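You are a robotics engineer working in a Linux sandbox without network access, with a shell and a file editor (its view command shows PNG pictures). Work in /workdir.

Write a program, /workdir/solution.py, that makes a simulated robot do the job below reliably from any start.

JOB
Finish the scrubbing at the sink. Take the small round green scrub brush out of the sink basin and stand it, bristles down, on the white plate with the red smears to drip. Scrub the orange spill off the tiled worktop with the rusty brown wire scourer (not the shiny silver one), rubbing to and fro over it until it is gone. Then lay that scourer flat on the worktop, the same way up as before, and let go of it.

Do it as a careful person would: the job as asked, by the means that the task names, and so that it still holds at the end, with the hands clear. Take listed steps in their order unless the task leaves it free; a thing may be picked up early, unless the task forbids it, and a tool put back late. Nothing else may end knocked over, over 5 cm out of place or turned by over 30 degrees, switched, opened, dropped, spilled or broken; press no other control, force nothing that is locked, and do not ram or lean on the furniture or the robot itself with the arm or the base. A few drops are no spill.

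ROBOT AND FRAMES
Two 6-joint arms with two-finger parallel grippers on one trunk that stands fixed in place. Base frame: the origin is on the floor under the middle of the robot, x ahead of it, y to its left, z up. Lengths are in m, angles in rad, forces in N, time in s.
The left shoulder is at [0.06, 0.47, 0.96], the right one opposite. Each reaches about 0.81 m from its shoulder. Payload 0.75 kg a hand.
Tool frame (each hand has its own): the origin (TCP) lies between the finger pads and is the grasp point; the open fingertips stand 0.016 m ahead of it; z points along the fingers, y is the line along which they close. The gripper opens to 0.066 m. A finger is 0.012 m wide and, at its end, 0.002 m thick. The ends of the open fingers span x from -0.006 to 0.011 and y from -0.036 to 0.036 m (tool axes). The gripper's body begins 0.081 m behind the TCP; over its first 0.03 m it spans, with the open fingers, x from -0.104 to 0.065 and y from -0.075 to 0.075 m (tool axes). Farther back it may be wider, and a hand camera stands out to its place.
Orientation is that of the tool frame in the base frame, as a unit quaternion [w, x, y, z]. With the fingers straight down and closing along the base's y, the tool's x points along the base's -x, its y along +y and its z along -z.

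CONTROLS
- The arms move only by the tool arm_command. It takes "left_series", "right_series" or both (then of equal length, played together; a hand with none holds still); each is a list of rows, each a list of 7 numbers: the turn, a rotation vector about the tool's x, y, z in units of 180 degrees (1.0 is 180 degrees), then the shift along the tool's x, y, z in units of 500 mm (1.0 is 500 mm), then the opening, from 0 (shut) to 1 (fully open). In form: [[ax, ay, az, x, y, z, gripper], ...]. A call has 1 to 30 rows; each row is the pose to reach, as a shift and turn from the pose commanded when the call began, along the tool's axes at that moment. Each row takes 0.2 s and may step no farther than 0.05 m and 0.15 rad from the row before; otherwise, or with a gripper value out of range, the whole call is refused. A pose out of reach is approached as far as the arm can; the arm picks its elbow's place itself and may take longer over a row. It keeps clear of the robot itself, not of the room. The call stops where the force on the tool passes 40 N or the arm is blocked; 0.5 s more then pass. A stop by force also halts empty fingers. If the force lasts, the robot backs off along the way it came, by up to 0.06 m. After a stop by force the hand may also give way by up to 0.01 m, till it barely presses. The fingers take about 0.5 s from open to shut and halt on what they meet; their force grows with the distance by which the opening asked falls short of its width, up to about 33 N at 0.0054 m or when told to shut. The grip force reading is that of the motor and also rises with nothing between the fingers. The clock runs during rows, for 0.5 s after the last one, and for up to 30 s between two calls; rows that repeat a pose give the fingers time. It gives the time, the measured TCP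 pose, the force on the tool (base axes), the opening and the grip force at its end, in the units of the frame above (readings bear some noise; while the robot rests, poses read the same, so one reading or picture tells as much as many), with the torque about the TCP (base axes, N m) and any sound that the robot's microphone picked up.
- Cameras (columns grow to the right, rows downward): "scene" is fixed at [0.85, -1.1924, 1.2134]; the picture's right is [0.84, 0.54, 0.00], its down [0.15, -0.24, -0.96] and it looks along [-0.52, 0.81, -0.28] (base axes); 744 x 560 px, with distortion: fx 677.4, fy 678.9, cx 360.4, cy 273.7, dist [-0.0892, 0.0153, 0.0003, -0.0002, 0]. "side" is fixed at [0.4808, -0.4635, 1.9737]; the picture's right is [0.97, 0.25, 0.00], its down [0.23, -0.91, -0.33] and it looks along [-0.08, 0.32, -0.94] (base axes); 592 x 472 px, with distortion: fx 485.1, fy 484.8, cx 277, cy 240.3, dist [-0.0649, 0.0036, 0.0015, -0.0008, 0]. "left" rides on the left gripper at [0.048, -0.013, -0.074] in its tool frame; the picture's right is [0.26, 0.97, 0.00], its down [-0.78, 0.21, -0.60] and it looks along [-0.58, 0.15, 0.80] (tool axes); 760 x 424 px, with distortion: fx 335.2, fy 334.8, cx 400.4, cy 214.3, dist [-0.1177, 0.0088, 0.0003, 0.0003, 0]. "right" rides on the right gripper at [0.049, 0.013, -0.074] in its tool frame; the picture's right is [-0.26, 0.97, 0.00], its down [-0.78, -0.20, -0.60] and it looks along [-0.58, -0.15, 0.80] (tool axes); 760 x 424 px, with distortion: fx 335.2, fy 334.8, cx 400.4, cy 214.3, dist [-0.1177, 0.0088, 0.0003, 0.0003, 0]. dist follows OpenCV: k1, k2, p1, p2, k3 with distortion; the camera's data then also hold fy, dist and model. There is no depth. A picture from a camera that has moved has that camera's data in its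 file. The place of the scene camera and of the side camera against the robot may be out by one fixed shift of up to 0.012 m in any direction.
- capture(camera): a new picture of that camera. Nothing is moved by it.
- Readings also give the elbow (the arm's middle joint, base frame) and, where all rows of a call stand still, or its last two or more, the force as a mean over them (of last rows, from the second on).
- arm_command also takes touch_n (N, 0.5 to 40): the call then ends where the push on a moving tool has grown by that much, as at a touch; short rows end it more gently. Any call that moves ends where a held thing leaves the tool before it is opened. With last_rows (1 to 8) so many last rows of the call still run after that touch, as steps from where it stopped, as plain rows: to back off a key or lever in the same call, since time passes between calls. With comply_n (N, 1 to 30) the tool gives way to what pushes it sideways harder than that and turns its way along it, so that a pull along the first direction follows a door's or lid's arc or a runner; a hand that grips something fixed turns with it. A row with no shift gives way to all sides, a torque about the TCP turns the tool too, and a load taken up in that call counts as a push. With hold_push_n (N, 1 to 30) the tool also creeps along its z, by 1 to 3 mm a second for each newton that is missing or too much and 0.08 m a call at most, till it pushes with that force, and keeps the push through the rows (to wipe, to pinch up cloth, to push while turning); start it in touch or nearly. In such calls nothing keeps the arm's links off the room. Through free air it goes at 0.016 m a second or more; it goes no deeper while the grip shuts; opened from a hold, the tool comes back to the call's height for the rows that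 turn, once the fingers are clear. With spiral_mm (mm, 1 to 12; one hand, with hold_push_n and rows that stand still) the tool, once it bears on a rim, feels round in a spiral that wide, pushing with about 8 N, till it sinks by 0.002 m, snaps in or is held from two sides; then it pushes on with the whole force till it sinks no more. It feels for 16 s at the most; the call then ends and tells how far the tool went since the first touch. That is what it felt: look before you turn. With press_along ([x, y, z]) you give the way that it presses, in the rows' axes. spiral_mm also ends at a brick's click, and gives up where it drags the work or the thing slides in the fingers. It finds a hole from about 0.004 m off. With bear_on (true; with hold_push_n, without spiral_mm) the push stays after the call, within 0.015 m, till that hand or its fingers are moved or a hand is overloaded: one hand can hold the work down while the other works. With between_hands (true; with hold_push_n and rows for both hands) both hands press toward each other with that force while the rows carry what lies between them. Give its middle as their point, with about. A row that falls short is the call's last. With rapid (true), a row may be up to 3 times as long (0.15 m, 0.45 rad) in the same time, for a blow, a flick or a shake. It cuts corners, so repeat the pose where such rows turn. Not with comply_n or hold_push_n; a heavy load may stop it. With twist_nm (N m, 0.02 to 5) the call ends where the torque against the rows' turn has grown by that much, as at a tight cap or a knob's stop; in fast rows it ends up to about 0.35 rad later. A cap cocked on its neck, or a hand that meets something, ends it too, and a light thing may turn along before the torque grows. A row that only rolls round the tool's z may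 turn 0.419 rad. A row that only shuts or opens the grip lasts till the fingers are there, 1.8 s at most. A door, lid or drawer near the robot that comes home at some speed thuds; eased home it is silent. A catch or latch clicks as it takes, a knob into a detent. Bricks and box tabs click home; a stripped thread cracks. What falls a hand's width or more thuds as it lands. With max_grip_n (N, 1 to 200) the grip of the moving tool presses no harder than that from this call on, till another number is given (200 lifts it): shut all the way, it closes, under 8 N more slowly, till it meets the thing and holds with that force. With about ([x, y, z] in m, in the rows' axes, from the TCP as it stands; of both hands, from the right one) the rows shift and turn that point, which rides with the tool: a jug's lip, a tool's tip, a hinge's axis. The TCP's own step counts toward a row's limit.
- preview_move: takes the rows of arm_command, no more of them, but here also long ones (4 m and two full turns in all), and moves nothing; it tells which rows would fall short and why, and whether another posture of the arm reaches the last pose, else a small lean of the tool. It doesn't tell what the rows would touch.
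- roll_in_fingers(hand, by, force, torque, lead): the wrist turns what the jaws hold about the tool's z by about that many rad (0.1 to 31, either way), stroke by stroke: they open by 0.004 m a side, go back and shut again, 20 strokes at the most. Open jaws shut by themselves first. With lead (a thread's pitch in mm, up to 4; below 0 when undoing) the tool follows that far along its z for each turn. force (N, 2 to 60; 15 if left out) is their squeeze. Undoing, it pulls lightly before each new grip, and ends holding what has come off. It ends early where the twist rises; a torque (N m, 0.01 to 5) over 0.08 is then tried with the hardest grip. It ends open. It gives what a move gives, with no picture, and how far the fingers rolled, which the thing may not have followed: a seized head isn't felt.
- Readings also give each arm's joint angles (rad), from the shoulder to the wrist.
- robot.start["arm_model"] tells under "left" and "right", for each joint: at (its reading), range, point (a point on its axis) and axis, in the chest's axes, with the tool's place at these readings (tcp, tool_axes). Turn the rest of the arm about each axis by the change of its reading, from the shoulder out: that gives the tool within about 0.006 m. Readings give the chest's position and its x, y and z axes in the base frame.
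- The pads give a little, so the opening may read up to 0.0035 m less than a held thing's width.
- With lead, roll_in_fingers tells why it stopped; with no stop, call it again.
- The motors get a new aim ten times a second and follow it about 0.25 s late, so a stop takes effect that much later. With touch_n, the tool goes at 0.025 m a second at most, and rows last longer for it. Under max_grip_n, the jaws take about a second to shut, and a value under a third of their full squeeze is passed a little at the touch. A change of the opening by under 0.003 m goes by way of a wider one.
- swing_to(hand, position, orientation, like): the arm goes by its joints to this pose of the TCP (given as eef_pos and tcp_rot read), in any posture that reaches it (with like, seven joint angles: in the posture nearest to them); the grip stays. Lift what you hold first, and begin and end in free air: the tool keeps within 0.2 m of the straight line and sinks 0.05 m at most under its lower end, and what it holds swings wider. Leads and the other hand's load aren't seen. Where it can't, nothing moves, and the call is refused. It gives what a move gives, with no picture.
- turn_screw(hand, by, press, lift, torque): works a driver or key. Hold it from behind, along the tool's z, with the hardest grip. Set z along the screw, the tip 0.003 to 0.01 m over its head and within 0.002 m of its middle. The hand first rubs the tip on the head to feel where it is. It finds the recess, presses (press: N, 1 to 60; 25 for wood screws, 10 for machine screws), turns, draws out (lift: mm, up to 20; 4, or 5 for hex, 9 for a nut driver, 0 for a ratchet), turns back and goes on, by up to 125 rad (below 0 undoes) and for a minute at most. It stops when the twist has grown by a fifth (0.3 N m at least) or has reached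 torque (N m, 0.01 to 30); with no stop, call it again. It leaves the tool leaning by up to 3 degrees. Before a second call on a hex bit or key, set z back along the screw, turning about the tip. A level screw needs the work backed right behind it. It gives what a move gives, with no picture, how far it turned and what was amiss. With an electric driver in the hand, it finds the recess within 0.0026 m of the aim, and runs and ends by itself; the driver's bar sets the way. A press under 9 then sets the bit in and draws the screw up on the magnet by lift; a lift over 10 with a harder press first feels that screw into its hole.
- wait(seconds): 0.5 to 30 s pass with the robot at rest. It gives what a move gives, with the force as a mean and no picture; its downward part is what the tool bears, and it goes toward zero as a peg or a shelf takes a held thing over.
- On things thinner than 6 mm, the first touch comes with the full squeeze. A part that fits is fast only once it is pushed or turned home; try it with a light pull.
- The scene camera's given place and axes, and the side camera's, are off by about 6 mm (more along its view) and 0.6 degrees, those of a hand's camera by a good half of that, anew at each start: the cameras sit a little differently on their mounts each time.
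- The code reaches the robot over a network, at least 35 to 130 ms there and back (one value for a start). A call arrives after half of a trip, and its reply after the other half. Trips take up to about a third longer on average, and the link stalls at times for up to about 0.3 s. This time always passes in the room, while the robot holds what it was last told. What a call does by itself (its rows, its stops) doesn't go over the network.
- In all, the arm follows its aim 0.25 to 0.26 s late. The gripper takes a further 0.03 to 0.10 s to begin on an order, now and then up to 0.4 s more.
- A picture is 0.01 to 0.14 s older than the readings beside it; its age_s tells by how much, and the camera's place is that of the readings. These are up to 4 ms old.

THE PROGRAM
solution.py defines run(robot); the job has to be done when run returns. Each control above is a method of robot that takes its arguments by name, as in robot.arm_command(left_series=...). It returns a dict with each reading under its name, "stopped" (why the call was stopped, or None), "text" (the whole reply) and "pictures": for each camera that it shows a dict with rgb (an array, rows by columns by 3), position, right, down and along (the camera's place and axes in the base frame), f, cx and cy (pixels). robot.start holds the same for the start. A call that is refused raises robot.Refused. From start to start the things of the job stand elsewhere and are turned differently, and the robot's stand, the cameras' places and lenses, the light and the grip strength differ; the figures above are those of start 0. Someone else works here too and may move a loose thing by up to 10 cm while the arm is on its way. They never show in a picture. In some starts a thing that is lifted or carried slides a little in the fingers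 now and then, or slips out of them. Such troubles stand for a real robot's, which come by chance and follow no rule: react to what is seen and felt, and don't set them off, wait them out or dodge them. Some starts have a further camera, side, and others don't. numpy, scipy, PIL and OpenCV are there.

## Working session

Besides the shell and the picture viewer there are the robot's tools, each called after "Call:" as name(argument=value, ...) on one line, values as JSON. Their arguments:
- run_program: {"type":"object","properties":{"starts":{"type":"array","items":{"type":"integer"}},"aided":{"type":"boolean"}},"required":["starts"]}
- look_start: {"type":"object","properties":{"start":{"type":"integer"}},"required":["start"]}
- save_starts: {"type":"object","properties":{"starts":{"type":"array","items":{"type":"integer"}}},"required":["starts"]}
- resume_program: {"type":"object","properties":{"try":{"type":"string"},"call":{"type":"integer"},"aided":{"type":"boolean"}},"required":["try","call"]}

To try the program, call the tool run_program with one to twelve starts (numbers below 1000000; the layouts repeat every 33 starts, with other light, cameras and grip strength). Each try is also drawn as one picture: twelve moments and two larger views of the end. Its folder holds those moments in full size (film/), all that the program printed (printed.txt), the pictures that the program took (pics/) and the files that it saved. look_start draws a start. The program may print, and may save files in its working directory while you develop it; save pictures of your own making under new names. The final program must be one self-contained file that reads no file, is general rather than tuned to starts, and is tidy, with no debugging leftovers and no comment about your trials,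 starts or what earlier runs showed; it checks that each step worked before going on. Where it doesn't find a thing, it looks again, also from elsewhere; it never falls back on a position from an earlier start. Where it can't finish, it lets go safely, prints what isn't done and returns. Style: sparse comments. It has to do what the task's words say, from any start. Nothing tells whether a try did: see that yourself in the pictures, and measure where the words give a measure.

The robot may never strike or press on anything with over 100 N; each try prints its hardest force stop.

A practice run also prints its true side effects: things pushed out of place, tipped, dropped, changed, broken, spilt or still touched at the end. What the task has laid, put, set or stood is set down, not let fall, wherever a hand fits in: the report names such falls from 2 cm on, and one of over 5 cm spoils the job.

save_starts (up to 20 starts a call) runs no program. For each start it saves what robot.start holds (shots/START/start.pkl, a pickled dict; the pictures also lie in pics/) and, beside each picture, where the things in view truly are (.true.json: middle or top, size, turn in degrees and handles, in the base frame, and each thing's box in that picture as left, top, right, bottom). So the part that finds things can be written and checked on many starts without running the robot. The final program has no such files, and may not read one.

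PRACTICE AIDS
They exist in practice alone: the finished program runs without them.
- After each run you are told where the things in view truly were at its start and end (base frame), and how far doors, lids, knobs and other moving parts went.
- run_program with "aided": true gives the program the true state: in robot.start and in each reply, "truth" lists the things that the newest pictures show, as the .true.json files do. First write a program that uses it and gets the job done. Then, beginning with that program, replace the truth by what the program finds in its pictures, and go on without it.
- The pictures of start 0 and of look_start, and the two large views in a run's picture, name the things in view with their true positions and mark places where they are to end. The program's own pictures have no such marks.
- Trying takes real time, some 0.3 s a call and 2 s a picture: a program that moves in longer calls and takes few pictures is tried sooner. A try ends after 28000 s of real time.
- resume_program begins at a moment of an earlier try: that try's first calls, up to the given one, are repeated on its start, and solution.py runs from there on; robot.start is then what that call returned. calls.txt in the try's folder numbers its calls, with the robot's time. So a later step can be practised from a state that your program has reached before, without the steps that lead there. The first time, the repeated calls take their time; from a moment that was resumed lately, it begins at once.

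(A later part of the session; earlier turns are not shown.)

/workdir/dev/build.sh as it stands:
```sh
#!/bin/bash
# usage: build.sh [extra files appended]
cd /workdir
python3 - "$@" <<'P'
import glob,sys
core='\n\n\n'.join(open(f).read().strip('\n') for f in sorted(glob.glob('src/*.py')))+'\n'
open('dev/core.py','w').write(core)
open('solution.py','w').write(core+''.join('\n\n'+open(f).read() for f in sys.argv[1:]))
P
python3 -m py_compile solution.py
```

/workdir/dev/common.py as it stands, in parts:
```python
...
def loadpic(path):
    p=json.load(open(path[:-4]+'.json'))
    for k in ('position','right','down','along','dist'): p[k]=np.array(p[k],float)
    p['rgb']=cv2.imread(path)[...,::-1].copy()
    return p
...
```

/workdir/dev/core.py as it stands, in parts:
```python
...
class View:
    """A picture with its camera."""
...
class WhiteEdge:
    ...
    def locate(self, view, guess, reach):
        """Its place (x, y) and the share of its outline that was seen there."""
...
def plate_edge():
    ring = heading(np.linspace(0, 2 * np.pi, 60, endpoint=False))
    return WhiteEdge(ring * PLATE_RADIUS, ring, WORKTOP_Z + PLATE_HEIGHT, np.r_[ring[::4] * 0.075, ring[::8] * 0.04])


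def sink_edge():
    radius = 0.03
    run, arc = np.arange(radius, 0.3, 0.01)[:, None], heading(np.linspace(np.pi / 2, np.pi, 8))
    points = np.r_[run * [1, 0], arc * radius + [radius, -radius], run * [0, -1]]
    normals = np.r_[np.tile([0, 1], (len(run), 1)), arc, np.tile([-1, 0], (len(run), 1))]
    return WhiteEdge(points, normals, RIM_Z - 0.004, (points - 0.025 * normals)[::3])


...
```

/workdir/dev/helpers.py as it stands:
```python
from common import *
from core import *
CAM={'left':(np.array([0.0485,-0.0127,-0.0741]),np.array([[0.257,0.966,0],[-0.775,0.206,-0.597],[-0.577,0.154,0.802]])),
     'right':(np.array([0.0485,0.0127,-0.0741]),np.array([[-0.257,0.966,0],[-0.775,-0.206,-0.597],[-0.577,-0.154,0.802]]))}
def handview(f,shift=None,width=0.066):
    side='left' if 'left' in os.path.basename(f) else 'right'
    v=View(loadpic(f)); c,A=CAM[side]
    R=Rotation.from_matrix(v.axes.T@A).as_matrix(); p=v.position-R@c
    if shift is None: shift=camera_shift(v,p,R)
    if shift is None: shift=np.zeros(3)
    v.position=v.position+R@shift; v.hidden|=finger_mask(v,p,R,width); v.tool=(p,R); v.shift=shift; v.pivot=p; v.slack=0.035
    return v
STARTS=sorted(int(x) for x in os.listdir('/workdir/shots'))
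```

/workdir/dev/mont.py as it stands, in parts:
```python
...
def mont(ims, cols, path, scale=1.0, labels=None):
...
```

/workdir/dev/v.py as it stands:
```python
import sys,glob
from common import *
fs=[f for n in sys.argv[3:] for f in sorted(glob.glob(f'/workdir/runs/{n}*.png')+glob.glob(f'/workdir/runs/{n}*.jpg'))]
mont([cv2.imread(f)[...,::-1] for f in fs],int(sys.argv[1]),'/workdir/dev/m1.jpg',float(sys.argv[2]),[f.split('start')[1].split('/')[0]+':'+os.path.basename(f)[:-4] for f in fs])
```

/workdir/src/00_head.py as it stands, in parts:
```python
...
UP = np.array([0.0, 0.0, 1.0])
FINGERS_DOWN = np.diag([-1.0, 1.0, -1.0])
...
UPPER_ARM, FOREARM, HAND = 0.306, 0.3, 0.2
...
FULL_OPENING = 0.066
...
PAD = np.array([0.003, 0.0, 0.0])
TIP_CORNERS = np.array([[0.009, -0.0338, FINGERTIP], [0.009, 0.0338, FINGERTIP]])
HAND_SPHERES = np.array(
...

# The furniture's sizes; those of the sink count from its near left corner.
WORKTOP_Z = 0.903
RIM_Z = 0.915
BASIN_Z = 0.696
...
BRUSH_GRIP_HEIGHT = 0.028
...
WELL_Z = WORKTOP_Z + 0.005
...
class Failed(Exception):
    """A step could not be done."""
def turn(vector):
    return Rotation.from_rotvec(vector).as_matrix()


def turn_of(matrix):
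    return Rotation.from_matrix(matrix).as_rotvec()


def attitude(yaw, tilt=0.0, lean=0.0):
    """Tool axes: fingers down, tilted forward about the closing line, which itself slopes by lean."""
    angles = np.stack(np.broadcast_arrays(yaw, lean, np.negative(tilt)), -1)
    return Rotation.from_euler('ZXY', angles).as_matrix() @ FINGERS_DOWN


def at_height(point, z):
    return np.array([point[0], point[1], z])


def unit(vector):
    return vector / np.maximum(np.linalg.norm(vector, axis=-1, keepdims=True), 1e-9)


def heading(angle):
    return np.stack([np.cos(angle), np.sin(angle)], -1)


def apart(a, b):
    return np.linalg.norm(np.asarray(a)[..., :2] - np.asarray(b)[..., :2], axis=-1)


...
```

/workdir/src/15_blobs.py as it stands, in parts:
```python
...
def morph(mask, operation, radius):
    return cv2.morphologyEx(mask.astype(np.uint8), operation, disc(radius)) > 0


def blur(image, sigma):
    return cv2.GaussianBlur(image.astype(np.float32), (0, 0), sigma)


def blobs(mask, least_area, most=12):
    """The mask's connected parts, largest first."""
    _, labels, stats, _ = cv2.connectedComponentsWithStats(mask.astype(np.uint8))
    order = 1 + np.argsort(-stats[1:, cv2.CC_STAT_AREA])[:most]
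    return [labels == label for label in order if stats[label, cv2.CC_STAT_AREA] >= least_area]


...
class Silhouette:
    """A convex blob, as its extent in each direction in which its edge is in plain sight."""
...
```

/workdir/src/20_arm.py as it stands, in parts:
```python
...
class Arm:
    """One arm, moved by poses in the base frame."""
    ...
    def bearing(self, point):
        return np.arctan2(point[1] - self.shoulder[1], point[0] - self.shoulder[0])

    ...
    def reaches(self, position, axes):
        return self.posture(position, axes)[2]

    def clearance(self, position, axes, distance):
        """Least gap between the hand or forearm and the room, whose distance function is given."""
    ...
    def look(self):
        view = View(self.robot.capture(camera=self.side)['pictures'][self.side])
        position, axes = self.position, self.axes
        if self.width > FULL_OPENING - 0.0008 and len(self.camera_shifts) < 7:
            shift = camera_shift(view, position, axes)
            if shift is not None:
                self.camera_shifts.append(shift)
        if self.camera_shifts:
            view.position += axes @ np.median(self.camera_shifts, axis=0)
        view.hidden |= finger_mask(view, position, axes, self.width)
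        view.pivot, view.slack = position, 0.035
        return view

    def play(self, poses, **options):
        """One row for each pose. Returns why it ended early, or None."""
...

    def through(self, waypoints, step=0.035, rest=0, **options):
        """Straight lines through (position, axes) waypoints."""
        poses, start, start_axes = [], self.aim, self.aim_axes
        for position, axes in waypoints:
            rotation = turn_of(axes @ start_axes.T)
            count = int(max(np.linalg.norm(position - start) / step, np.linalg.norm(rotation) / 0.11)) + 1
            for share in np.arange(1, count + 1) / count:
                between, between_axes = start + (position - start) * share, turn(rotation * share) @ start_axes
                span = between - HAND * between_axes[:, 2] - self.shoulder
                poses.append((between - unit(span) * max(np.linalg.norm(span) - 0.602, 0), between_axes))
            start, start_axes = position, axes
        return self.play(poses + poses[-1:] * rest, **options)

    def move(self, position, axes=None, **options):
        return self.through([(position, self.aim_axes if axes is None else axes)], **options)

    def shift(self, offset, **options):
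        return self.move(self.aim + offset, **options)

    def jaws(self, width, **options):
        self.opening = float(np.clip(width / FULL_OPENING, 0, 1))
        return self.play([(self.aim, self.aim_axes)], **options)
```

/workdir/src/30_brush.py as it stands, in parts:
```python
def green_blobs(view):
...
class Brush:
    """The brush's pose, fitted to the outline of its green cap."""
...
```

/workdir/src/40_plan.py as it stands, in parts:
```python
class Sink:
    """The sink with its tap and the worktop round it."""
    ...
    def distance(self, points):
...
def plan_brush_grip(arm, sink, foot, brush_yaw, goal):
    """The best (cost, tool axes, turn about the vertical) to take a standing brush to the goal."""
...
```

```bash
cd /workdir && python3 - <<'P'
s=open('src/20_arm.py').read()
a=s.index("    def through(self"); b=s.index("    def move(self")
s=s[:a]+'''    def poses(self, waypoints, step):
        """Straight lines from the aim through (position, axes) waypoints, kept within the arm's length."""
        poses, start, start_axes = [], self.aim, self.aim_axes
        for position, axes in waypoints:
            rotation = turn_of(axes @ start_axes.T)
            count = int(np.ceil(max(np.linalg.norm(position - start) / step, np.linalg.norm(rotation) / 0.11) - 1e-6))
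            for share in np.linspace(0, 1, count + 1)[1:]:
                between, between_axes = start + (position - start) * share, turn(rotation * share) @ start_axes
                span = between - HAND * between_axes[:, 2] - self.shoulder
                poses.append((between - unit(span) * max(np.linalg.norm(span) - 0.6, 0), between_axes))
            start, start_axes = position, axes
        return poses or [(start, start_axes)]

    def through(self, waypoints, step=0.03, **options):
        return self.play(self.poses(waypoints, step), **options)

'''+s[b:]
s+='''
    def settle(self, position, axes, tolerance=0.0015, **options):
        """Bring the measured pose, which the soft joints leave off the aim, to the one asked."""
        for _ in range(3):
            error = position - self.position
            if np.linalg.norm(error) < tolerance:
                break
            why = self.move(self.aim + error, axes @ self.axes.T @ self.aim_axes, step=0.015, **options)
            if why:
                return why
        return None

    def travel(self, position, axes, room, height):
        """Up to the height, across and down; drawn toward the shoulder where the room is in the way."""
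        def raised(point, drawn):
            return at_height(point[:2] - drawn * heading(self.bearing(point)), max(point[2], height))

        def cost(route):
            places, attitudes = map(np.array, zip(*self.poses(route, 0.02)))
            gap = np.minimum(self.clearance(places, attitudes, room), room(places) - 0.02)
            return (0.2 + (np.maximum(0.035 - gap, 0) / 0.01) ** 2 + 0.5 * ~self.reaches(places, attitudes)).sum()

        for step in (0.03, 0.012):
            why = self.through(min(([(raised(self.aim, first), self.aim_axes), (raised(position, last), axes), (position, axes)]
                                    for first, last in itertools.product((0, 0.04, 0.08, 0.12), repeat=2)), key=cost), step)
            if why is None or np.linalg.norm(self.position - position) < 0.02:
                return
            if 'left the tool' in why:
                break
        raise Failed(f'the {self.side} arm stopped on its way: {why}')

    def viewpoint(self, point, distance, room, lowest, yaw=None):
        """A pose from which the camera sees the point between the fingers, from about that far."""
        yaw = self.bearing(point) if yaw is None else yaw
        swivel, tilt, scale = (values.ravel() for values in np.meshgrid(
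            np.arange(-1.5, 1.51, 0.15), np.arange(-0.6, 0.81, 0.1), np.arange(0.7, 2.01, 0.1)))
        axes = attitude(yaw + swivel, tilt)
        mirror = np.array([1, self.outward, 1])
        offset = EYE * mirror + SIGHT * mirror * distance * scale[:, None]
        position = point - np.einsum('nij,nj->ni', axes, offset)
        gap = self.clearance(position, axes, room)
        cost = (swivel ** 2 + ((tilt + 0.1) / 0.6) ** 2 + (np.log(scale) / 0.3) ** 2
                + (np.maximum(0.05 - gap, 0) / 0.01) ** 2 + 1e3 * (~self.reaches(position, axes) | (position[:, 2] < lowest)))
        best = np.argmin(cost)
        if cost[best] > 20:
            raise Failed(f'the {self.side} hand has no view of the place')
        return position[best], axes[best]

    def touch_down(self, expected):
        """Lower the hand till it bears on something near the expected height of the TCP."""
        last = np.inf
        for _ in range(5):
            if self.move(at_height(self.aim, expected - 0.03), step=0.003, touch_n=5) is None:
                return False
            if self.position[2] > last - 0.001:
                return True
            last = self.position[2]
        return False
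'''
open('src/20_arm.py','w').write(s)
s=open('src/00_head.py').read()
s=s.replace("TIP_CORNERS =","EYE = np.array([0.0485, -0.013, -0.074])\nSIGHT = np.array([-0.44, 0.117, 0.89])\nTIP_CORNERS =")
s=s.replace("# The furniture's","CARRY_Z = 0.985\nROAM_Z = 1.02\n\n# The furniture's")
open('src/00_head.py','w').write(s)
P
cat >> src/30_brush.py <<'P'


def find_brush(view, floor=None):
    silhouettes = [Silhouette(view, blob) for blob in green_blobs(view)]
    fits = [Brush(silhouette, floor) for silhouette in silhouettes if silhouette.share > 0.35]
    return min((fit for fit in fits if fit.misfit < 0.9), key=lambda fit: fit.misfit / fit.share, default=None)
P
cat > src/50_job.py <<'P'
class Job:
    def __init__(self, robot):
        self.robot = robot
        self.left, self.right = Arm(robot, 'left'), Arm(robot, 'right')
        self.sink = self.plate = None

    def room(self, points):
        if self.sink is None:
            return np.minimum(points[..., 2] - RIM_Z, np.maximum(0.58 - points[..., 0], 1.12 - points[..., 2]))
        return self.sink.distance(points)

    def fixed_views(self):
        for camera in ('side', 'scene'):
            if camera in self.robot.start['pictures']:
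                yield View(self.robot.capture(camera=camera)['pictures'][camera])

    def other(self, arm):
        return self.right if arm is self.left else self.left

    def park(self, arm):
        place = at_height(arm.shoulder + [0.25, 0, 0], 1.08)
        if apart(arm.position, place) > 0.03:
            arm.travel(place, attitude(0), self.room, ROAM_Z)

    def look_at(self, arm, point, distance, yaw=None, lowest=ROAM_Z):
        arm.travel(*arm.viewpoint(point, distance, self.room, lowest, yaw), self.room, lowest)
        return arm.look()

    def seek_white(self, arm, edge, guesses, distance, name):
        for guess in guesses:
            for _ in range(3):
                view = self.look_at(arm, at_height(guess, RIM_Z), distance)
                place, share = edge.locate(view, guess, 0.3)
                if share > 0.45 and apart(place, guess) < 0.05:
                    return place
                if share < 0.2:
                    break
                guess = place
        raise Failed(f'the {name} was not found')

    def survey(self):
        self.park(self.left)
        guesses = [sink_edge().locate(view, (0.45, -0.1), 0.35)[0] for view in self.fixed_views()]
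        self.sink = Sink(self.seek_white(self.right, sink_edge(), guesses[::-1], 0.3, 'sink'))
        self.plate, _ = plate_edge().locate(self.right.look(), self.sink.corner + [0.15, 0.2], 0.3)

    def brush_in_basin(self):
        for view in list(self.fixed_views())[::-1]:
            brush = find_brush(view, BASIN_Z)
            if brush is not None:
                return find_brush(self.look_at(self.right, brush.middle, 0.36, lowest=CARRY_Z), BASIN_Z)

    def pick_brush(self, arm, brush, floor, goal):
        for _ in range(3):
            _, axes, swivel = plan_brush_grip(arm, self.sink, brush.foot, brush.yaw, goal)
            if axes is None:
                raise Failed('the brush is out of reach')
            arm.travel(brush.middle - axes @ (PAD + [-0.015, 0, 0.085]), axes, self.room, CARRY_Z)
            for back in (0.055, 0.036, 0.0):
                seen = find_brush(arm.look(), floor)
                if seen is None:
                    raise Failed('the brush is no longer where it was')
                moved, brush = apart(seen.foot, brush.foot) > 0.03, seen
                if moved:
                    break
                arm.settle(brush.middle - axes @ (PAD + [0, 0, back]), axes)
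            else:
                arm.look()
                arm.jaws(0)
                arm.look()
                if arm.width < 0.05:
                    raise Failed('the fingers missed the brush')
                return turn(UP * swivel) @ axes
        raise Failed('the brush keeps moving')

    def put_brush(self, arm, goal, axes):
        grip = goal + UP * BRUSH_GRIP_HEIGHT - axes @ PAD
        arm.travel(at_height(grip, CARRY_Z), axes, self.room, CARRY_Z)
        arm.look()
        arm.settle(grip + 0.025 * UP, axes, 0.003)
        arm.look()
        arm.touch_down(grip[2])
        arm.look()
        arm.jaws(FULL_OPENING)
        arm.shift(-axes[:, 2] * 0.07, step=0.012)
        arm.look()

    def stand_brush(self):
        brush = self.brush_in_basin()
        well = at_height(self.plate, WELL_Z)
        direct = plan_brush_grip(self.right, self.sink, brush.foot, brush.yaw, well)[0]
        if direct < plan_brush_grip(self.right, self.sink, brush.foot, brush.yaw, self.sink.ledge)[0] + 3:
            self.plate = self.seek_white(self.right, plate_edge(), [self.plate], 0.22, 'plate')
            well = at_height(self.plate, WELL_Z)
            self.put_brush(self.right, well, self.pick_brush(self.right, brush, BASIN_Z, well))
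            self.look_at(self.right, well, 0.25)
            return
        self.put_brush(self.right, self.sink.ledge, self.pick_brush(self.right, brush, BASIN_Z, self.sink.ledge))
        self.park(self.right)
        self.plate = self.seek_white(self.left, plate_edge(), [self.plate], 0.22, 'plate')
        well = at_height(self.plate, WELL_Z)
        brush = find_brush(self.look_at(self.left, self.sink.ledge + 0.03 * UP, 0.25), RIM_Z)
        self.put_brush(self.left, well, self.pick_brush(self.left, brush, RIM_Z, well))
        self.look_at(self.left, well, 0.25)
P
cat > src/90_run.py <<'P'
def run(robot):
    job = Job(robot)
    job.survey()
    job.stand_brush()
P
cat > dev/dbg.py <<'P'
import time as _time, traceback as _tb
_LOG = []
def _log(*a):
    _LOG.append(' '.join(str(x) for x in a))
    with open('log.txt', 'a') as f: f.write(_LOG[-1] + '\n')
def _fmt(x):
    if isinstance(x, np.ndarray):
        if x.shape == (3, 3):
            y, l, t = np.degrees(Rotation.from_matrix(x @ FINGERS_DOWN).as_euler('ZXY')); return f'<y{y:.0f} t{-t:.0f} l{l:.0f}>'
        return str(np.round(x, 4).tolist()) if x.size < 8 else f'arr{x.shape}'
    if isinstance(x, (float, np.floating)): return f'{x:.4g}'
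    if isinstance(x, (tuple, list)): return '(' + ', '.join(_fmt(i) for i in x[:5]) + ')'
    if isinstance(x, Arm): return x.side
    if type(x).__name__ in ('Brush', 'Scourer'): return type(x).__name__ + '{' + ' '.join(k + '=' + _fmt(v) for k, v in vars(x).items() if k not in ('foot',)) + '}'
    if x is None or isinstance(x, (int, str, bool, np.bool_)): return str(x)
    return type(x).__name__
def _trace(owner, name, enter=False):
    f = owner[name] if isinstance(owner, dict) else getattr(owner, name)
    def g(*a, **k):
        if enter: _log('>>', name, *[_fmt(x) for x in a[1:]])
        try: r = f(*a, **k)
        except Failed as e:
            _log('!!', name, e); raise
        if r is not None or not enter: _log('   ==', name, _fmt(r))
        return r
    if isinstance(owner, dict): owner[name] = g
    else: setattr(owner, name, g)
class _Proxy:
    def __init__(s, r): s.r = r; s.start = r.start; s.Refused = r.Refused; s.n = 0
    def __getattr__(s, name):
        def call(**k):
            s.n += 1
            r = getattr(s.r, name)(**k)
            if name == 'capture':
                _log(f'#{s.n} pic', k['camera'], *[(t['name'][:10], t['centre'], t.get('yaw')) for t in r.get('truth') or [] if 'palm' in t['name'] or 'rusty' in t['name']])
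            return r
        return call
_play = Arm.play
def _lplay(a, poses, **o):
    why = _play(a, poses, **o); r = a.reading; h = a.side
    _log(f'#{a.robot.n} {h[0]} n{len(poses)} t{r["time"]}', r[h + '_eef_pos'], _fmt(a.axes), 'lag', ((a.position - poses[-1][0]) * 1000).round(1).tolist(), 'F', r[h + '_force'], 'w', r[h + '_grip_width'], r[h + '_finger_force'], o or '', (why or '')[:70])
    return why
Arm.play = _lplay
for _n in ('find_brush', 'plan_brush_grip', 'find_scourer', 'plan_scourer_grip'):
    if _n in globals(): _trace(globals(), _n)
_trace(WhiteEdge, 'locate')
for _c in [c for c in list(globals().values()) if isinstance(c, type) and c.__name__ in ('Job', 'Kitchen', 'BrushJob', 'ScrubJob')]:
    for _n, _f in list(vars(_c).items()):
        if callable(_f) and not _n.startswith('_') and _n not in ('room', 'other', 'fixed_views', 'floor_at', 'distance'): _trace(_c, _n, True)
_run = run
def run(robot):
    t0 = _time.time()
    try: _run(_Proxy(robot))
    except Exception:
        _log(_tb.format_exc()); print(_tb.format_exc()[-600:])
    print('real %.0f s;' % (_time.time() - t0), 'failures:', sorted({l.split(' ', 2)[2] for l in _LOG if l.startswith('!!')}))
P
dev/build.sh dev/dbg.py
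```

```text
(no output)
```

Call:
run_program(starts=[0,9], aided=true)

```text
start 0: the program ran to its end; ended at 49 s after 39 calls; force stops 0; side effects: none; picture: runs/009_start0/film.png
truly, at the start (base frame, m): palm scrub brush middle [0.68, -0.418, 0.723], turned -172.0 degrees; side plate middle [0.55, -0.08, 0.913], turned -90.0 degrees; worn rusty scourer middle [0.404, 0.105, 0.92], turned -20.0 degrees; tiled worktop top [0.62, 0.57, 0.903], turned -90.0 degrees; top drawer middle [0.552, 0.12, 0.767], slid to 0.0 (shut 0.0, open 0.64); dish brush middle [0.685, 0.075, 0.923], turned -86.0 degrees; cereal bowl middle [0.6, 0.3, 0.937], turned -90.0 degrees
truly, at the end (base frame, m): palm scrub brush middle [0.548, -0.076, 0.936], turned -137.0 degrees; side plate middle [0.55, -0.08, 0.913], turned -90.0 degrees; worn rusty scourer middle [0.404, 0.105, 0.92], turned -20.0 degrees; tiled worktop top [0.62, 0.57, 0.903], turned -90.0 degrees; rubber sink stopper middle [0.37, 0.55, 0.917], turned -90.0 degrees; dish brush middle [0.685, 0.075, 0.923], turned -86.0 degrees; sponge middle [0.4, 0.75, 0.919]; steel scourer middle [0.78, -0.03, 0.92], turned -90.0 degrees; cereal bowl middle [0.6, 0.3, 0.937], turned -90.0 degrees; top drawer middle [0.552, 0.12, 0.767], slid to 0.0 (shut 0.0, open 0.64); mug middle [0.785, 0.13, 0.95], turned -120.0 degrees; cream cleanser middle [0.89, -0.05, 1.006], turned -80.0 degrees; cream cleanser flip lid middle [0.89, -0.05, 1.113], turned to -0.0 degrees (shut 0.0, open 150.0)
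truly, parts that move: top drawer slides from 0 (shut) to 640 (open) mm: 0 at the start, 0 to 0 on the way, 0 at the end; tap spout turns from 0 (shut) to 55 (open) degrees: 0 at the start, 0 to 0 on the way, 0 at the end; temperature knob turns from 0 (shut) to 80 (open) degrees: -0 at the start, -0 to -0 on the way, -0 at the end; cream cleanser flip lid turns from 0 (shut) to 150 (open) degrees: -0 at the start, -0 to -0 on the way, -0 at the end; dispenser neck turns from 0 (shut) to 60 (open) degrees: 0 at the start, 0 to 0 on the way, 0 at the end; soap pump slides from 0 (shut) to 13 (open) mm: -0 at the start, -0 to -0 on the way, -0 at the end; second drawer slides from 0 (shut) to 640 (open) mm: 0 at the start, 0 to 0 on the way, 0 at the end
real 77 s; failures: []

start 9: the program ran to its end; ended at 9 s after 12 calls; force stops 0; side effects: none; picture: runs/009_start9/film.png
truly, at the start (base frame, m): palm scrub brush middle [0.501, -0.174, 0.723], turned 27.0 degrees; side plate middle [0.55, 0.12, 0.913], turned -90.0 degrees; worn rusty scourer middle [0.382, 0.295, 0.92], turned 27.0 degrees; cereal bowl middle [0.6, 0.5, 0.937], turned -90.0 degrees; dish brush middle [0.685, 0.275, 0.923], turned -86.0 degrees; top drawer middle [0.552, 0.32, 0.767], slid to 0.0 (shut 0.0, open 0.64); mug middle [0.785, 0.33, 0.95], turned -120.0 degrees; tumbler middle [0.76, 0.46, 0.949], turned -90.0 degrees; steel scourer middle [0.78, 0.17, 0.92], turned -90.0 degrees
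truly, at the end (base frame, m): palm scrub brush middle [0.501, -0.174, 0.723], turned 27.0 degrees; side plate middle [0.55, 0.12, 0.913], turned -90.0 degrees; worn rusty scourer middle [0.382, 0.295, 0.92], turned 27.0 degrees; cereal bowl middle [0.6, 0.5, 0.937], turned -90.0 degrees; rubber sink stopper middle [0.37, 0.75, 0.917], turned -90.0 degrees; top drawer middle [0.552, 0.32, 0.767], slid to 0.0 (shut 0.0, open 0.64); mesh sink strainer middle [0.633, -0.369, 0.683], turned -90.0 degrees
truly, parts that move: top drawer slides from 0 (shut) to 640 (open) mm: 0 at the start, 0 to 0 on the way, 0 at the end
Traceback (most recent call last):
  File "solution.py", line 748, in run
    try: _run(_Proxy(robot))
         ~~~~^^^^^^^^^^^^^^^
  File "solution.py", line 693, in run
    job.stand_brush()
    ~~~~~~~~~~~~~~~^^
  File "solution.py", line 716, in g
    try: r = f(*a, **k)
             ~^^^^^^^^^
  File "solution.py", line 674, in stand_brush
    direct = plan_brush_grip(self.right, self.sink, brush.foot, brush.yaw, well)[0]
                                                    ^^^^^^^^^^
AttributeError: 'NoneType' object has no attribute 'foot'

real 19 s; failures: []
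```

```bash
cd /workdir && cut -c1-200 runs/009_start0/log.txt | sed -n '8,200p'; tail -12 runs/009_start9/log.txt | head -1; grep -n "==" runs/009_start9/log.txt | cut -c1-160; ls runs/009_start0/pics/*.png | xargs -n1 basename | tr '\n' ' '
```

```text
>> seek_white right WhiteEdge ([0.4014, -0.1996], [0.387, -0.2255]) 0.3 sink
>> look_at right [0.4014, -0.1996, 0.915] 0.3
#4 r n19 t8.8 [0.3362, -0.2241, 1.1084] <y38 t-7 l-1> lag [-1.5, -2.2, -7.0] F [-11.2, -11.1, -11.9] w 0.066 0.1  
#5 pic right ('palm scrub', [0.68, -0.418, 0.723], -172.0) ('worn rusty', [0.404, 0.105, 0.92], -20.0)
   == look_at View
   == locate ([0.3869, -0.2299], 0.9839)
   == seek_white [0.3869, -0.2299]
#6 pic right ('palm scrub', [0.68, -0.418, 0.723], -172.0) ('worn rusty', [0.404, 0.105, 0.92], -20.0)
   == locate ([0.5281, -0.0651], 0.9)
>> stand_brush
>> brush_in_basin
#7 pic side ('palm scrub', [0.68, -0.418, 0.723], -172.0) ('worn rusty', [0.404, 0.105, 0.92], -20.0)
#8 pic scene ('palm scrub', [0.68, -0.418, 0.723], -172.0) ('worn rusty', [0.404, 0.105, 0.92], -20.0)
   == find_brush Brush{middle=[0.6797, -0.4185, 0.7266] yaw=0.2577 axis=[0.0012, -0.005, 1.0] misfit=0.1606 share=1}
>> look_at right [0.6797, -0.4185, 0.7266] 0.36
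#9 r n10 t12.4 [0.5494, -0.3945, 1.0018] <y5 t-1 l-1> lag [-2.3, 1.3, -3.3] F [-21.8, -3.3, -5.6] w 0.066 0.1  
#10 pic right ('palm scrub', [0.68, -0.418, 0.723], -172.0) ('worn rusty', [0.404, 0.105, 0.92], -20.0)
   == look_at View
   == find_brush Brush{middle=[0.6766, -0.4084, 0.722] yaw=0.2589 axis=[0.0086, 0.0008, 1.0] misfit=0.1689 share=1}
   == brush_in_basin Brush{middle=[0.6766, -0.4084, 0.722] yaw=0.2589 axis=[0.0086, 0.0008, 1.0] misfit=0.1689 share=1}
   == plan_brush_grip (0.02164, <y16 t20 l0>, 0.439)
   == plan_brush_grip (0.01851, <y16 t15 l0>, 0.2366)
>> seek_white right WhiteEdge ([0.5281, -0.0651]) 0.22 plate
>> look_at right [0.5281, -0.0651, 0.915] 0.22
#11 r n12 t16.1 [0.4662, -0.1039, 1.0147] <y40 t10 l-1> lag [0.5, -1.6, -10.1] F [-17.9, -16.9, -8.5] w 0.066 0.2  
#12 pic right ('palm scrub', [0.68, -0.418, 0.723], -172.0) ('worn rusty', [0.404, 0.105, 0.92], -20.0)
   == look_at View
   == locate ([0.5484, -0.0787], 0.75)
   == seek_white [0.5484, -0.0787]
>> pick_brush right Brush{middle=[0.6766, -0.4084, 0.722] yaw=0.2589 axis=[0.0086, 0.0008, 1.0] misfit=0.1689 share=1} 0.696 [0.5484, -0.0787, 0.908]
   == plan_brush_grip (0.07513, <y16 t25 l0>, 0.4014)
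#13 r n19 t20.9 [0.6275, -0.4245, 0.7909] <y16 t24 l-1> lag [-4.0, -3.4, -3.0] F [-17.0, 0.3, 5.2] w 0.066 0.1  
#14 pic right ('palm scrub', [0.719, -0.421, 0.723], -173.0) ('worn rusty', [0.404, 0.105, 0.92], -20.0)
   == find_brush Brush{middle=[0.6916, -0.4145, 0.7191] yaw=0.1806 axis=[0.0132, 0.0163, 0.9998] misfit=0.1795 share=1}
#15 r n4 t22.5 [0.6731, -0.4205, 0.7697] <y16 t25 l-1> lag [-2.8, -3.8, -3.5] F [-22.4, -0.6, 3.6] w 0.066 0.1  
#16 pic right ('palm scrub', [0.734, -0.423, 0.723], -172.0) ('worn rusty', [0.404, 0.105, 0.92], -20.0)
   == find_brush Brush{middle=[0.7339, -0.4178, 0.7206] yaw=0.1104 axis=[0.0109, 0.0246, 0.9996] misfit=0.1985 share=1}
   == plan_brush_grip (0.1738, <y4 t30 l0>, 0.5993)
#17 r n17 t26.8 [0.6817, -0.4257, 0.7875] <y5 t30 l-1> lag [0.5, -3.8, -0.8] F [0.2, 0.8, 4.7] w 0.066 0.1  
#18 pic right ('palm scrub', [0.734, -0.423, 0.723], -172.0) ('worn rusty', [0.404, 0.105, 0.92], -20.0)
   == find_brush Brush{middle=[0.732, -0.42, 0.7191] yaw=0.1397 axis=[0.0221, 0.0283, 0.9994] misfit=0.2309 share=1}
#19 r n3 t28.4 [0.7035, -0.4224, 0.7638] <y4 t29 l-0> lag [-3.1, -4.3, -5.2] F [-17.4, -0.3, 5.7] w 0.066 0.1  
#20 r n1 t29.2 [0.7069, -0.4217, 0.7675] <y4 t30 l0> lag [-3.4, -4.2, -5.9] F [-23.3, -1.0, 3.6] w 0.066 0.0  
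#21 pic right ('palm scrub', [0.734, -0.423, 0.723], -172.0) ('worn rusty', [0.404, 0.105, 0.92], -20.0)
   == find_brush Brush{middle=[0.7322, -0.4215, 0.7214] yaw=3.286 axis=[0.0279, 0.0254, 0.9993] misfit=0.2415 share=1}
#22 r n2 t30.4 [0.7174, -0.4221, 0.7548] <y4 t30 l-0> lag [-2.8, -3.6, -5.2] F [-26.7, -1.5, 5.0] w 0.066 0.0  
#23 pic right ('palm scrub', [0.734, -0.423, 0.723], -172.0) ('worn rusty', [0.404, 0.105, 0.92], -20.0)
   == find_brush Brush{middle=[0.7329, -0.4216, 0.7206] yaw=0.242 axis=[0.0112, 0.0558, 0.9984] misfit=0.3161 share=1}
#24 r n3 t31.8 [0.7354, -0.4217, 0.7228] <y4 t30 l-0> lag [-2.9, -4.0, -4.5] F [-30.3, -1.1, 6.4] w 0.066 0.0  
#25 pic right ('palm scrub', [0.734, -0.423, 0.723], -172.0) ('worn rusty', [0.404, 0.105, 0.92], -20.0)
#26 r n1 t33.5 [0.7359, -0.4221, 0.7217] <y4 t30 l0> lag [-2.4, -4.4, -5.6] F [-16.2, 0.0, 5.2] w 0.0558 33.0  
#27 pic right ('palm scrub', [0.734, -0.423, 0.723], -172.0) ('worn rusty', [0.404, 0.105, 0.92], -20.0)
   == pick_brush <y39 t30 l0>
>> put_brush right [0.5484, -0.0787, 0.908] <y39 t30 l0>
#28 r n22 t38.6 [0.5505, -0.0816, 0.9714] <y38 t28 l-1> lag [0.1, -4.5, -13.6] F [-19.8, -16.3, -7.0] w 0.0558 32.6  
#29 pic right ('palm scrub', [0.549, -0.082, 0.972], -138.0) ('worn rusty', [0.404, 0.105, 0.92], -20.0)
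#30 r n1 t39.5 [0.5518, -0.0765, 0.9624] <y39 t30 l-0> lag [1.5, -3.9, -13.7] F [9.2, 7.0, 4.3] w 0.0558 33.1  
#31 pic right ('palm scrub', [0.55, -0.077, 0.963], -138.0) ('worn rusty', [0.404, 0.105, 0.92], -20.0)
#32 r n23 t43.0 [0.5509, -0.0766, 0.9348] <y39 t30 l-0> lag [0.6, -4.0, 27.3] F [-11.5, -9.0, -4.0] w 0.0558 33.4 {'touch_n': 5} stopped in row 14 (right hand): the force on the tool changed by as mu
#33 r n10 t44.3 [0.5498, -0.0753, 0.9348] <y39 t30 l-0> lag [-0.5, -2.7, 27.3] F [-4.3, -2.6, -1.1] w 0.0558 33.0 {'touch_n': 5} stopped in row 3 (right hand): the force on the tool changed by as muc
#34 pic right ('palm scrub', [0.548, -0.076, 0.936], -137.0) ('worn rusty', [0.404, 0.105, 0.92], -20.0)
#35 r n1 t45.4 [0.5499, -0.0767, 0.9345] <y39 t30 l-0> lag [-0.4, -4.1, -0.3] F [-11.2, -9.4, -4.5] w 0.066 0.1  
#36 r n6 t47.3 [0.5274, -0.0949, 0.9847] <y39 t29 l-0> lag [4.4, -0.5, -10.7] F [17.2, 15.0, 1.6] w 0.066 0.1  
#37 pic right ('palm scrub', [0.548, -0.076, 0.936], -137.0) ('worn rusty', [0.404, 0.105, 0.92], -20.0)
>> look_at right [0.5484, -0.0787, 0.908] 0.25
#38 r n5 t49.1 [0.4689, -0.1259, 1.0502] <y39 t11 l-1> lag [0.7, -3.7, 8.9] F [-19.4, -17.8, -11.3] w 0.066 0.1  
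#39 pic right ('palm scrub', [0.548, -0.076, 0.936], -137.0) ('worn rusty', [0.404, 0.105, 0.92], -20.0)
   == look_at View
         ~~~~^^^^^^^^^^^^^^^
5:   == locate ([0.3968, -0.0261], 1)
7:   == locate ([0.3623, 0.0448], 1)
12:   == look_at View
13:   == locate ([0.4151, -0.029], 0.371)
17:   == look_at View
18:   == locate ([0.4107, -0.036], 0.6935)
19:   == seek_white [0.4107, -0.036]
21:   == locate ([0.5858, 0.1104], 0.6167)
26:   == find_brush Brush{middle=[0.5006, -0.1615, 0.7318] yaw=0.4847 axis=[0.0016, -0.0035, 1.0] misfit=0.1439 share=1}
30:   == look_at View
31:   == find_brush None
000_left.png 000_right.png 000_scene.png 000_side.png 002_side.png 003_scene.png 005_right.png 006_right.png 008_side.png 009_scene.png 011_right.png 014_right.png 016_right.png 019_right.png 021_right.png 025_right.png 027_right.png 029_right.png 032_right.png 035_right.png 037_right.png 041_right.png 044_right.png 046_right.png 
```

```bash
cd /workdir && python3 dev/v.py 3 0.62 009_start0/pics/014 009_start0/pics/027 009_start0/pics/029 009_start0/pics/032 009_start0/pics/035 009_start0/pics/041 009_start0/pics/044 009_start0/pics/046 009_start9/pics/005 009_start9/pics/007 009_start9/pics/012
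```

```text
(no output)
```

View /workdir/dev/m1.jpg

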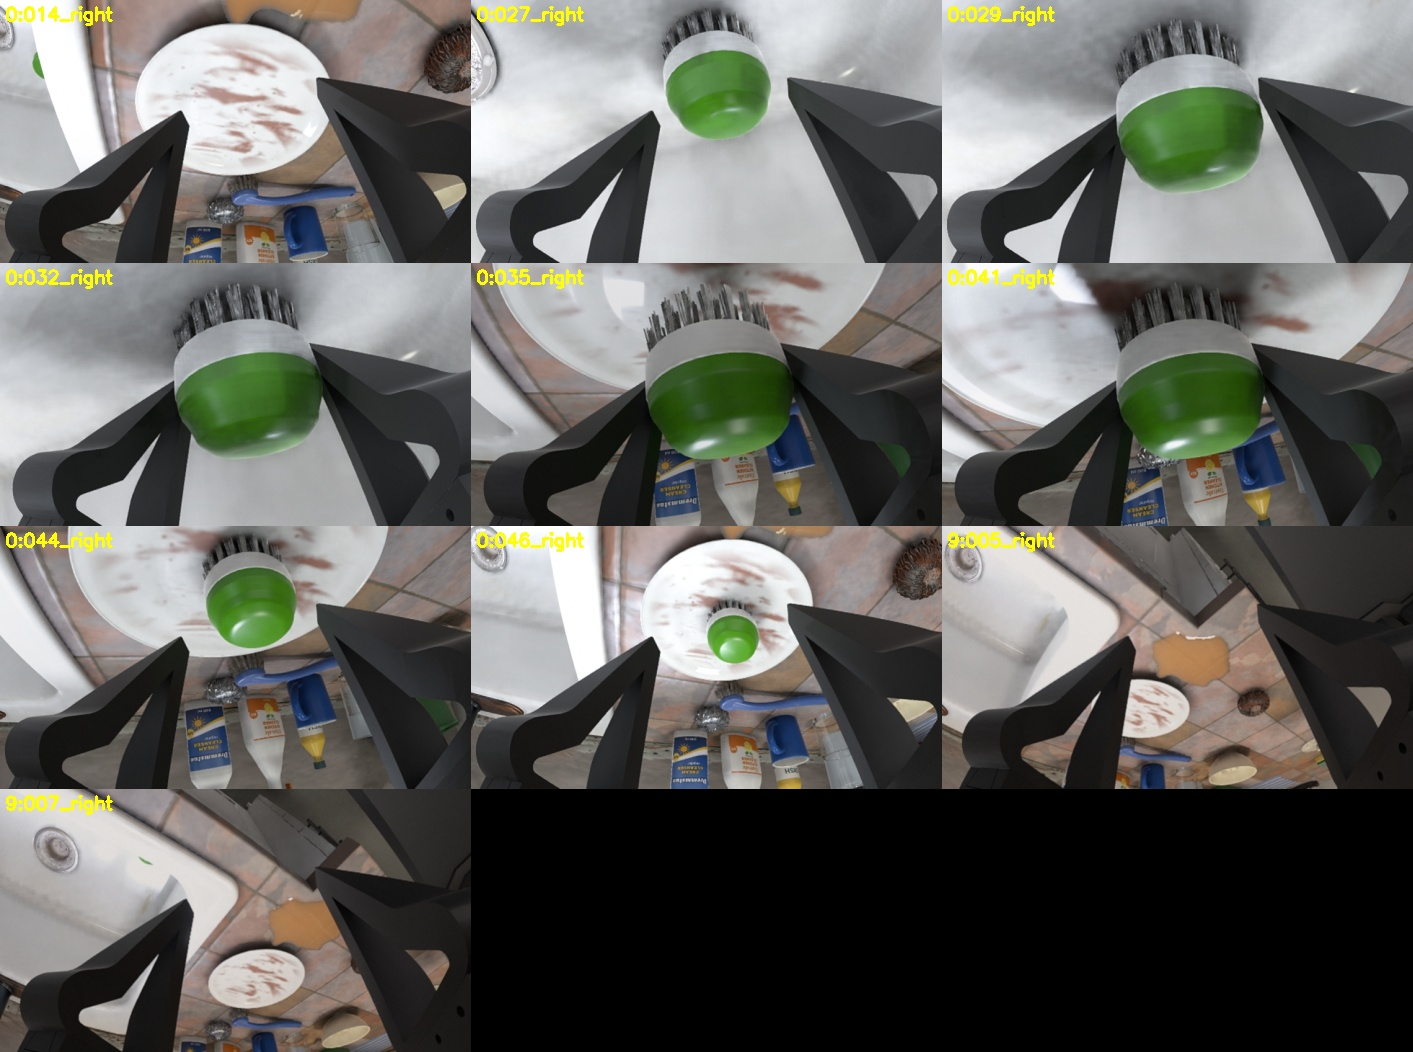

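```bash
cd /workdir && cat > src/32_scourer.py <<'P'
def wiry_blobs(view):
    """Dark patches with a fine, strong grain."""
    shade = np.log(view.rgb.mean(-1) + 25)
    clear = ~morph(view.hidden, cv2.MORPH_DILATE, 3)
    found = []
    for scale in (1.0, 2.0):
        dark = blur(shade, 1.5 * scale) < np.percentile(shade[clear], 70) - 0.42
        grain = np.abs(blur(shade, 0.7 * scale) - blur(shade, 2 * scale))
        grain = cv2.medianBlur(np.clip(grain * 1000, 0, 255).astype(np.uint8), int(8 * scale + 1)) / 1000
        mask = morph(dark & (grain > 0.022) & clear, cv2.MORPH_CLOSE, 2 * scale)
        outlines = cv2.findContours(morph(mask, cv2.MORPH_OPEN, 2 * scale).astype(np.uint8), cv2.RETR_EXTERNAL,
                                    cv2.CHAIN_APPROX_SIMPLE)[0]
        filled = cv2.drawContours(np.zeros(mask.shape, np.uint8), outlines, -1, 1, -1)
        found += blobs(morph(filled, cv2.MORPH_OPEN, 7 * scale), 200)
    return found
P
dev/build.sh dev/dbg.py; ls runs/00[345]_start9/pics/*left.png | tr '\n' ' '
cat > dev/tsc0.py <<'P'
from helpers import *
fs=sys.argv[1:]
ims=[]
for f in fs:
    v=handview(f) if ('left' in f or 'right' in f) else View(loadpic(f)); im=v.rgb.copy()
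    for b in wiry_blobs(v): im[b&~morph(b,cv2.MORPH_ERODE,1)]=(0,255,0)
    ims.append(im[:424])
mont(ims,3,'dev/m1.jpg',0.8)
P
python3 dev/tsc0.py runs/003_start9/pics/00[2-9]_left.png runs/007_start*/pics/002_left.png runs/009_start0/pics/046_right.png runs/009_start9/pics/005_right.png
```

```text
runs/003_start9/pics/000_left.png runs/003_start9/pics/003_left.png runs/003_start9/pics/007_left.png runs/003_start9/pics/022_left.png runs/003_start9/pics/025_left.png runs/003_start9/pics/028_left.png runs/004_start9/pics/000_left.png runs/004_start9/pics/004_left.png runs/004_start9/pics/007_left.png runs/004_start9/pics/011_left.png runs/005_start9/pics/000_left.png runs/005_start9/pics/037_left.png 
```

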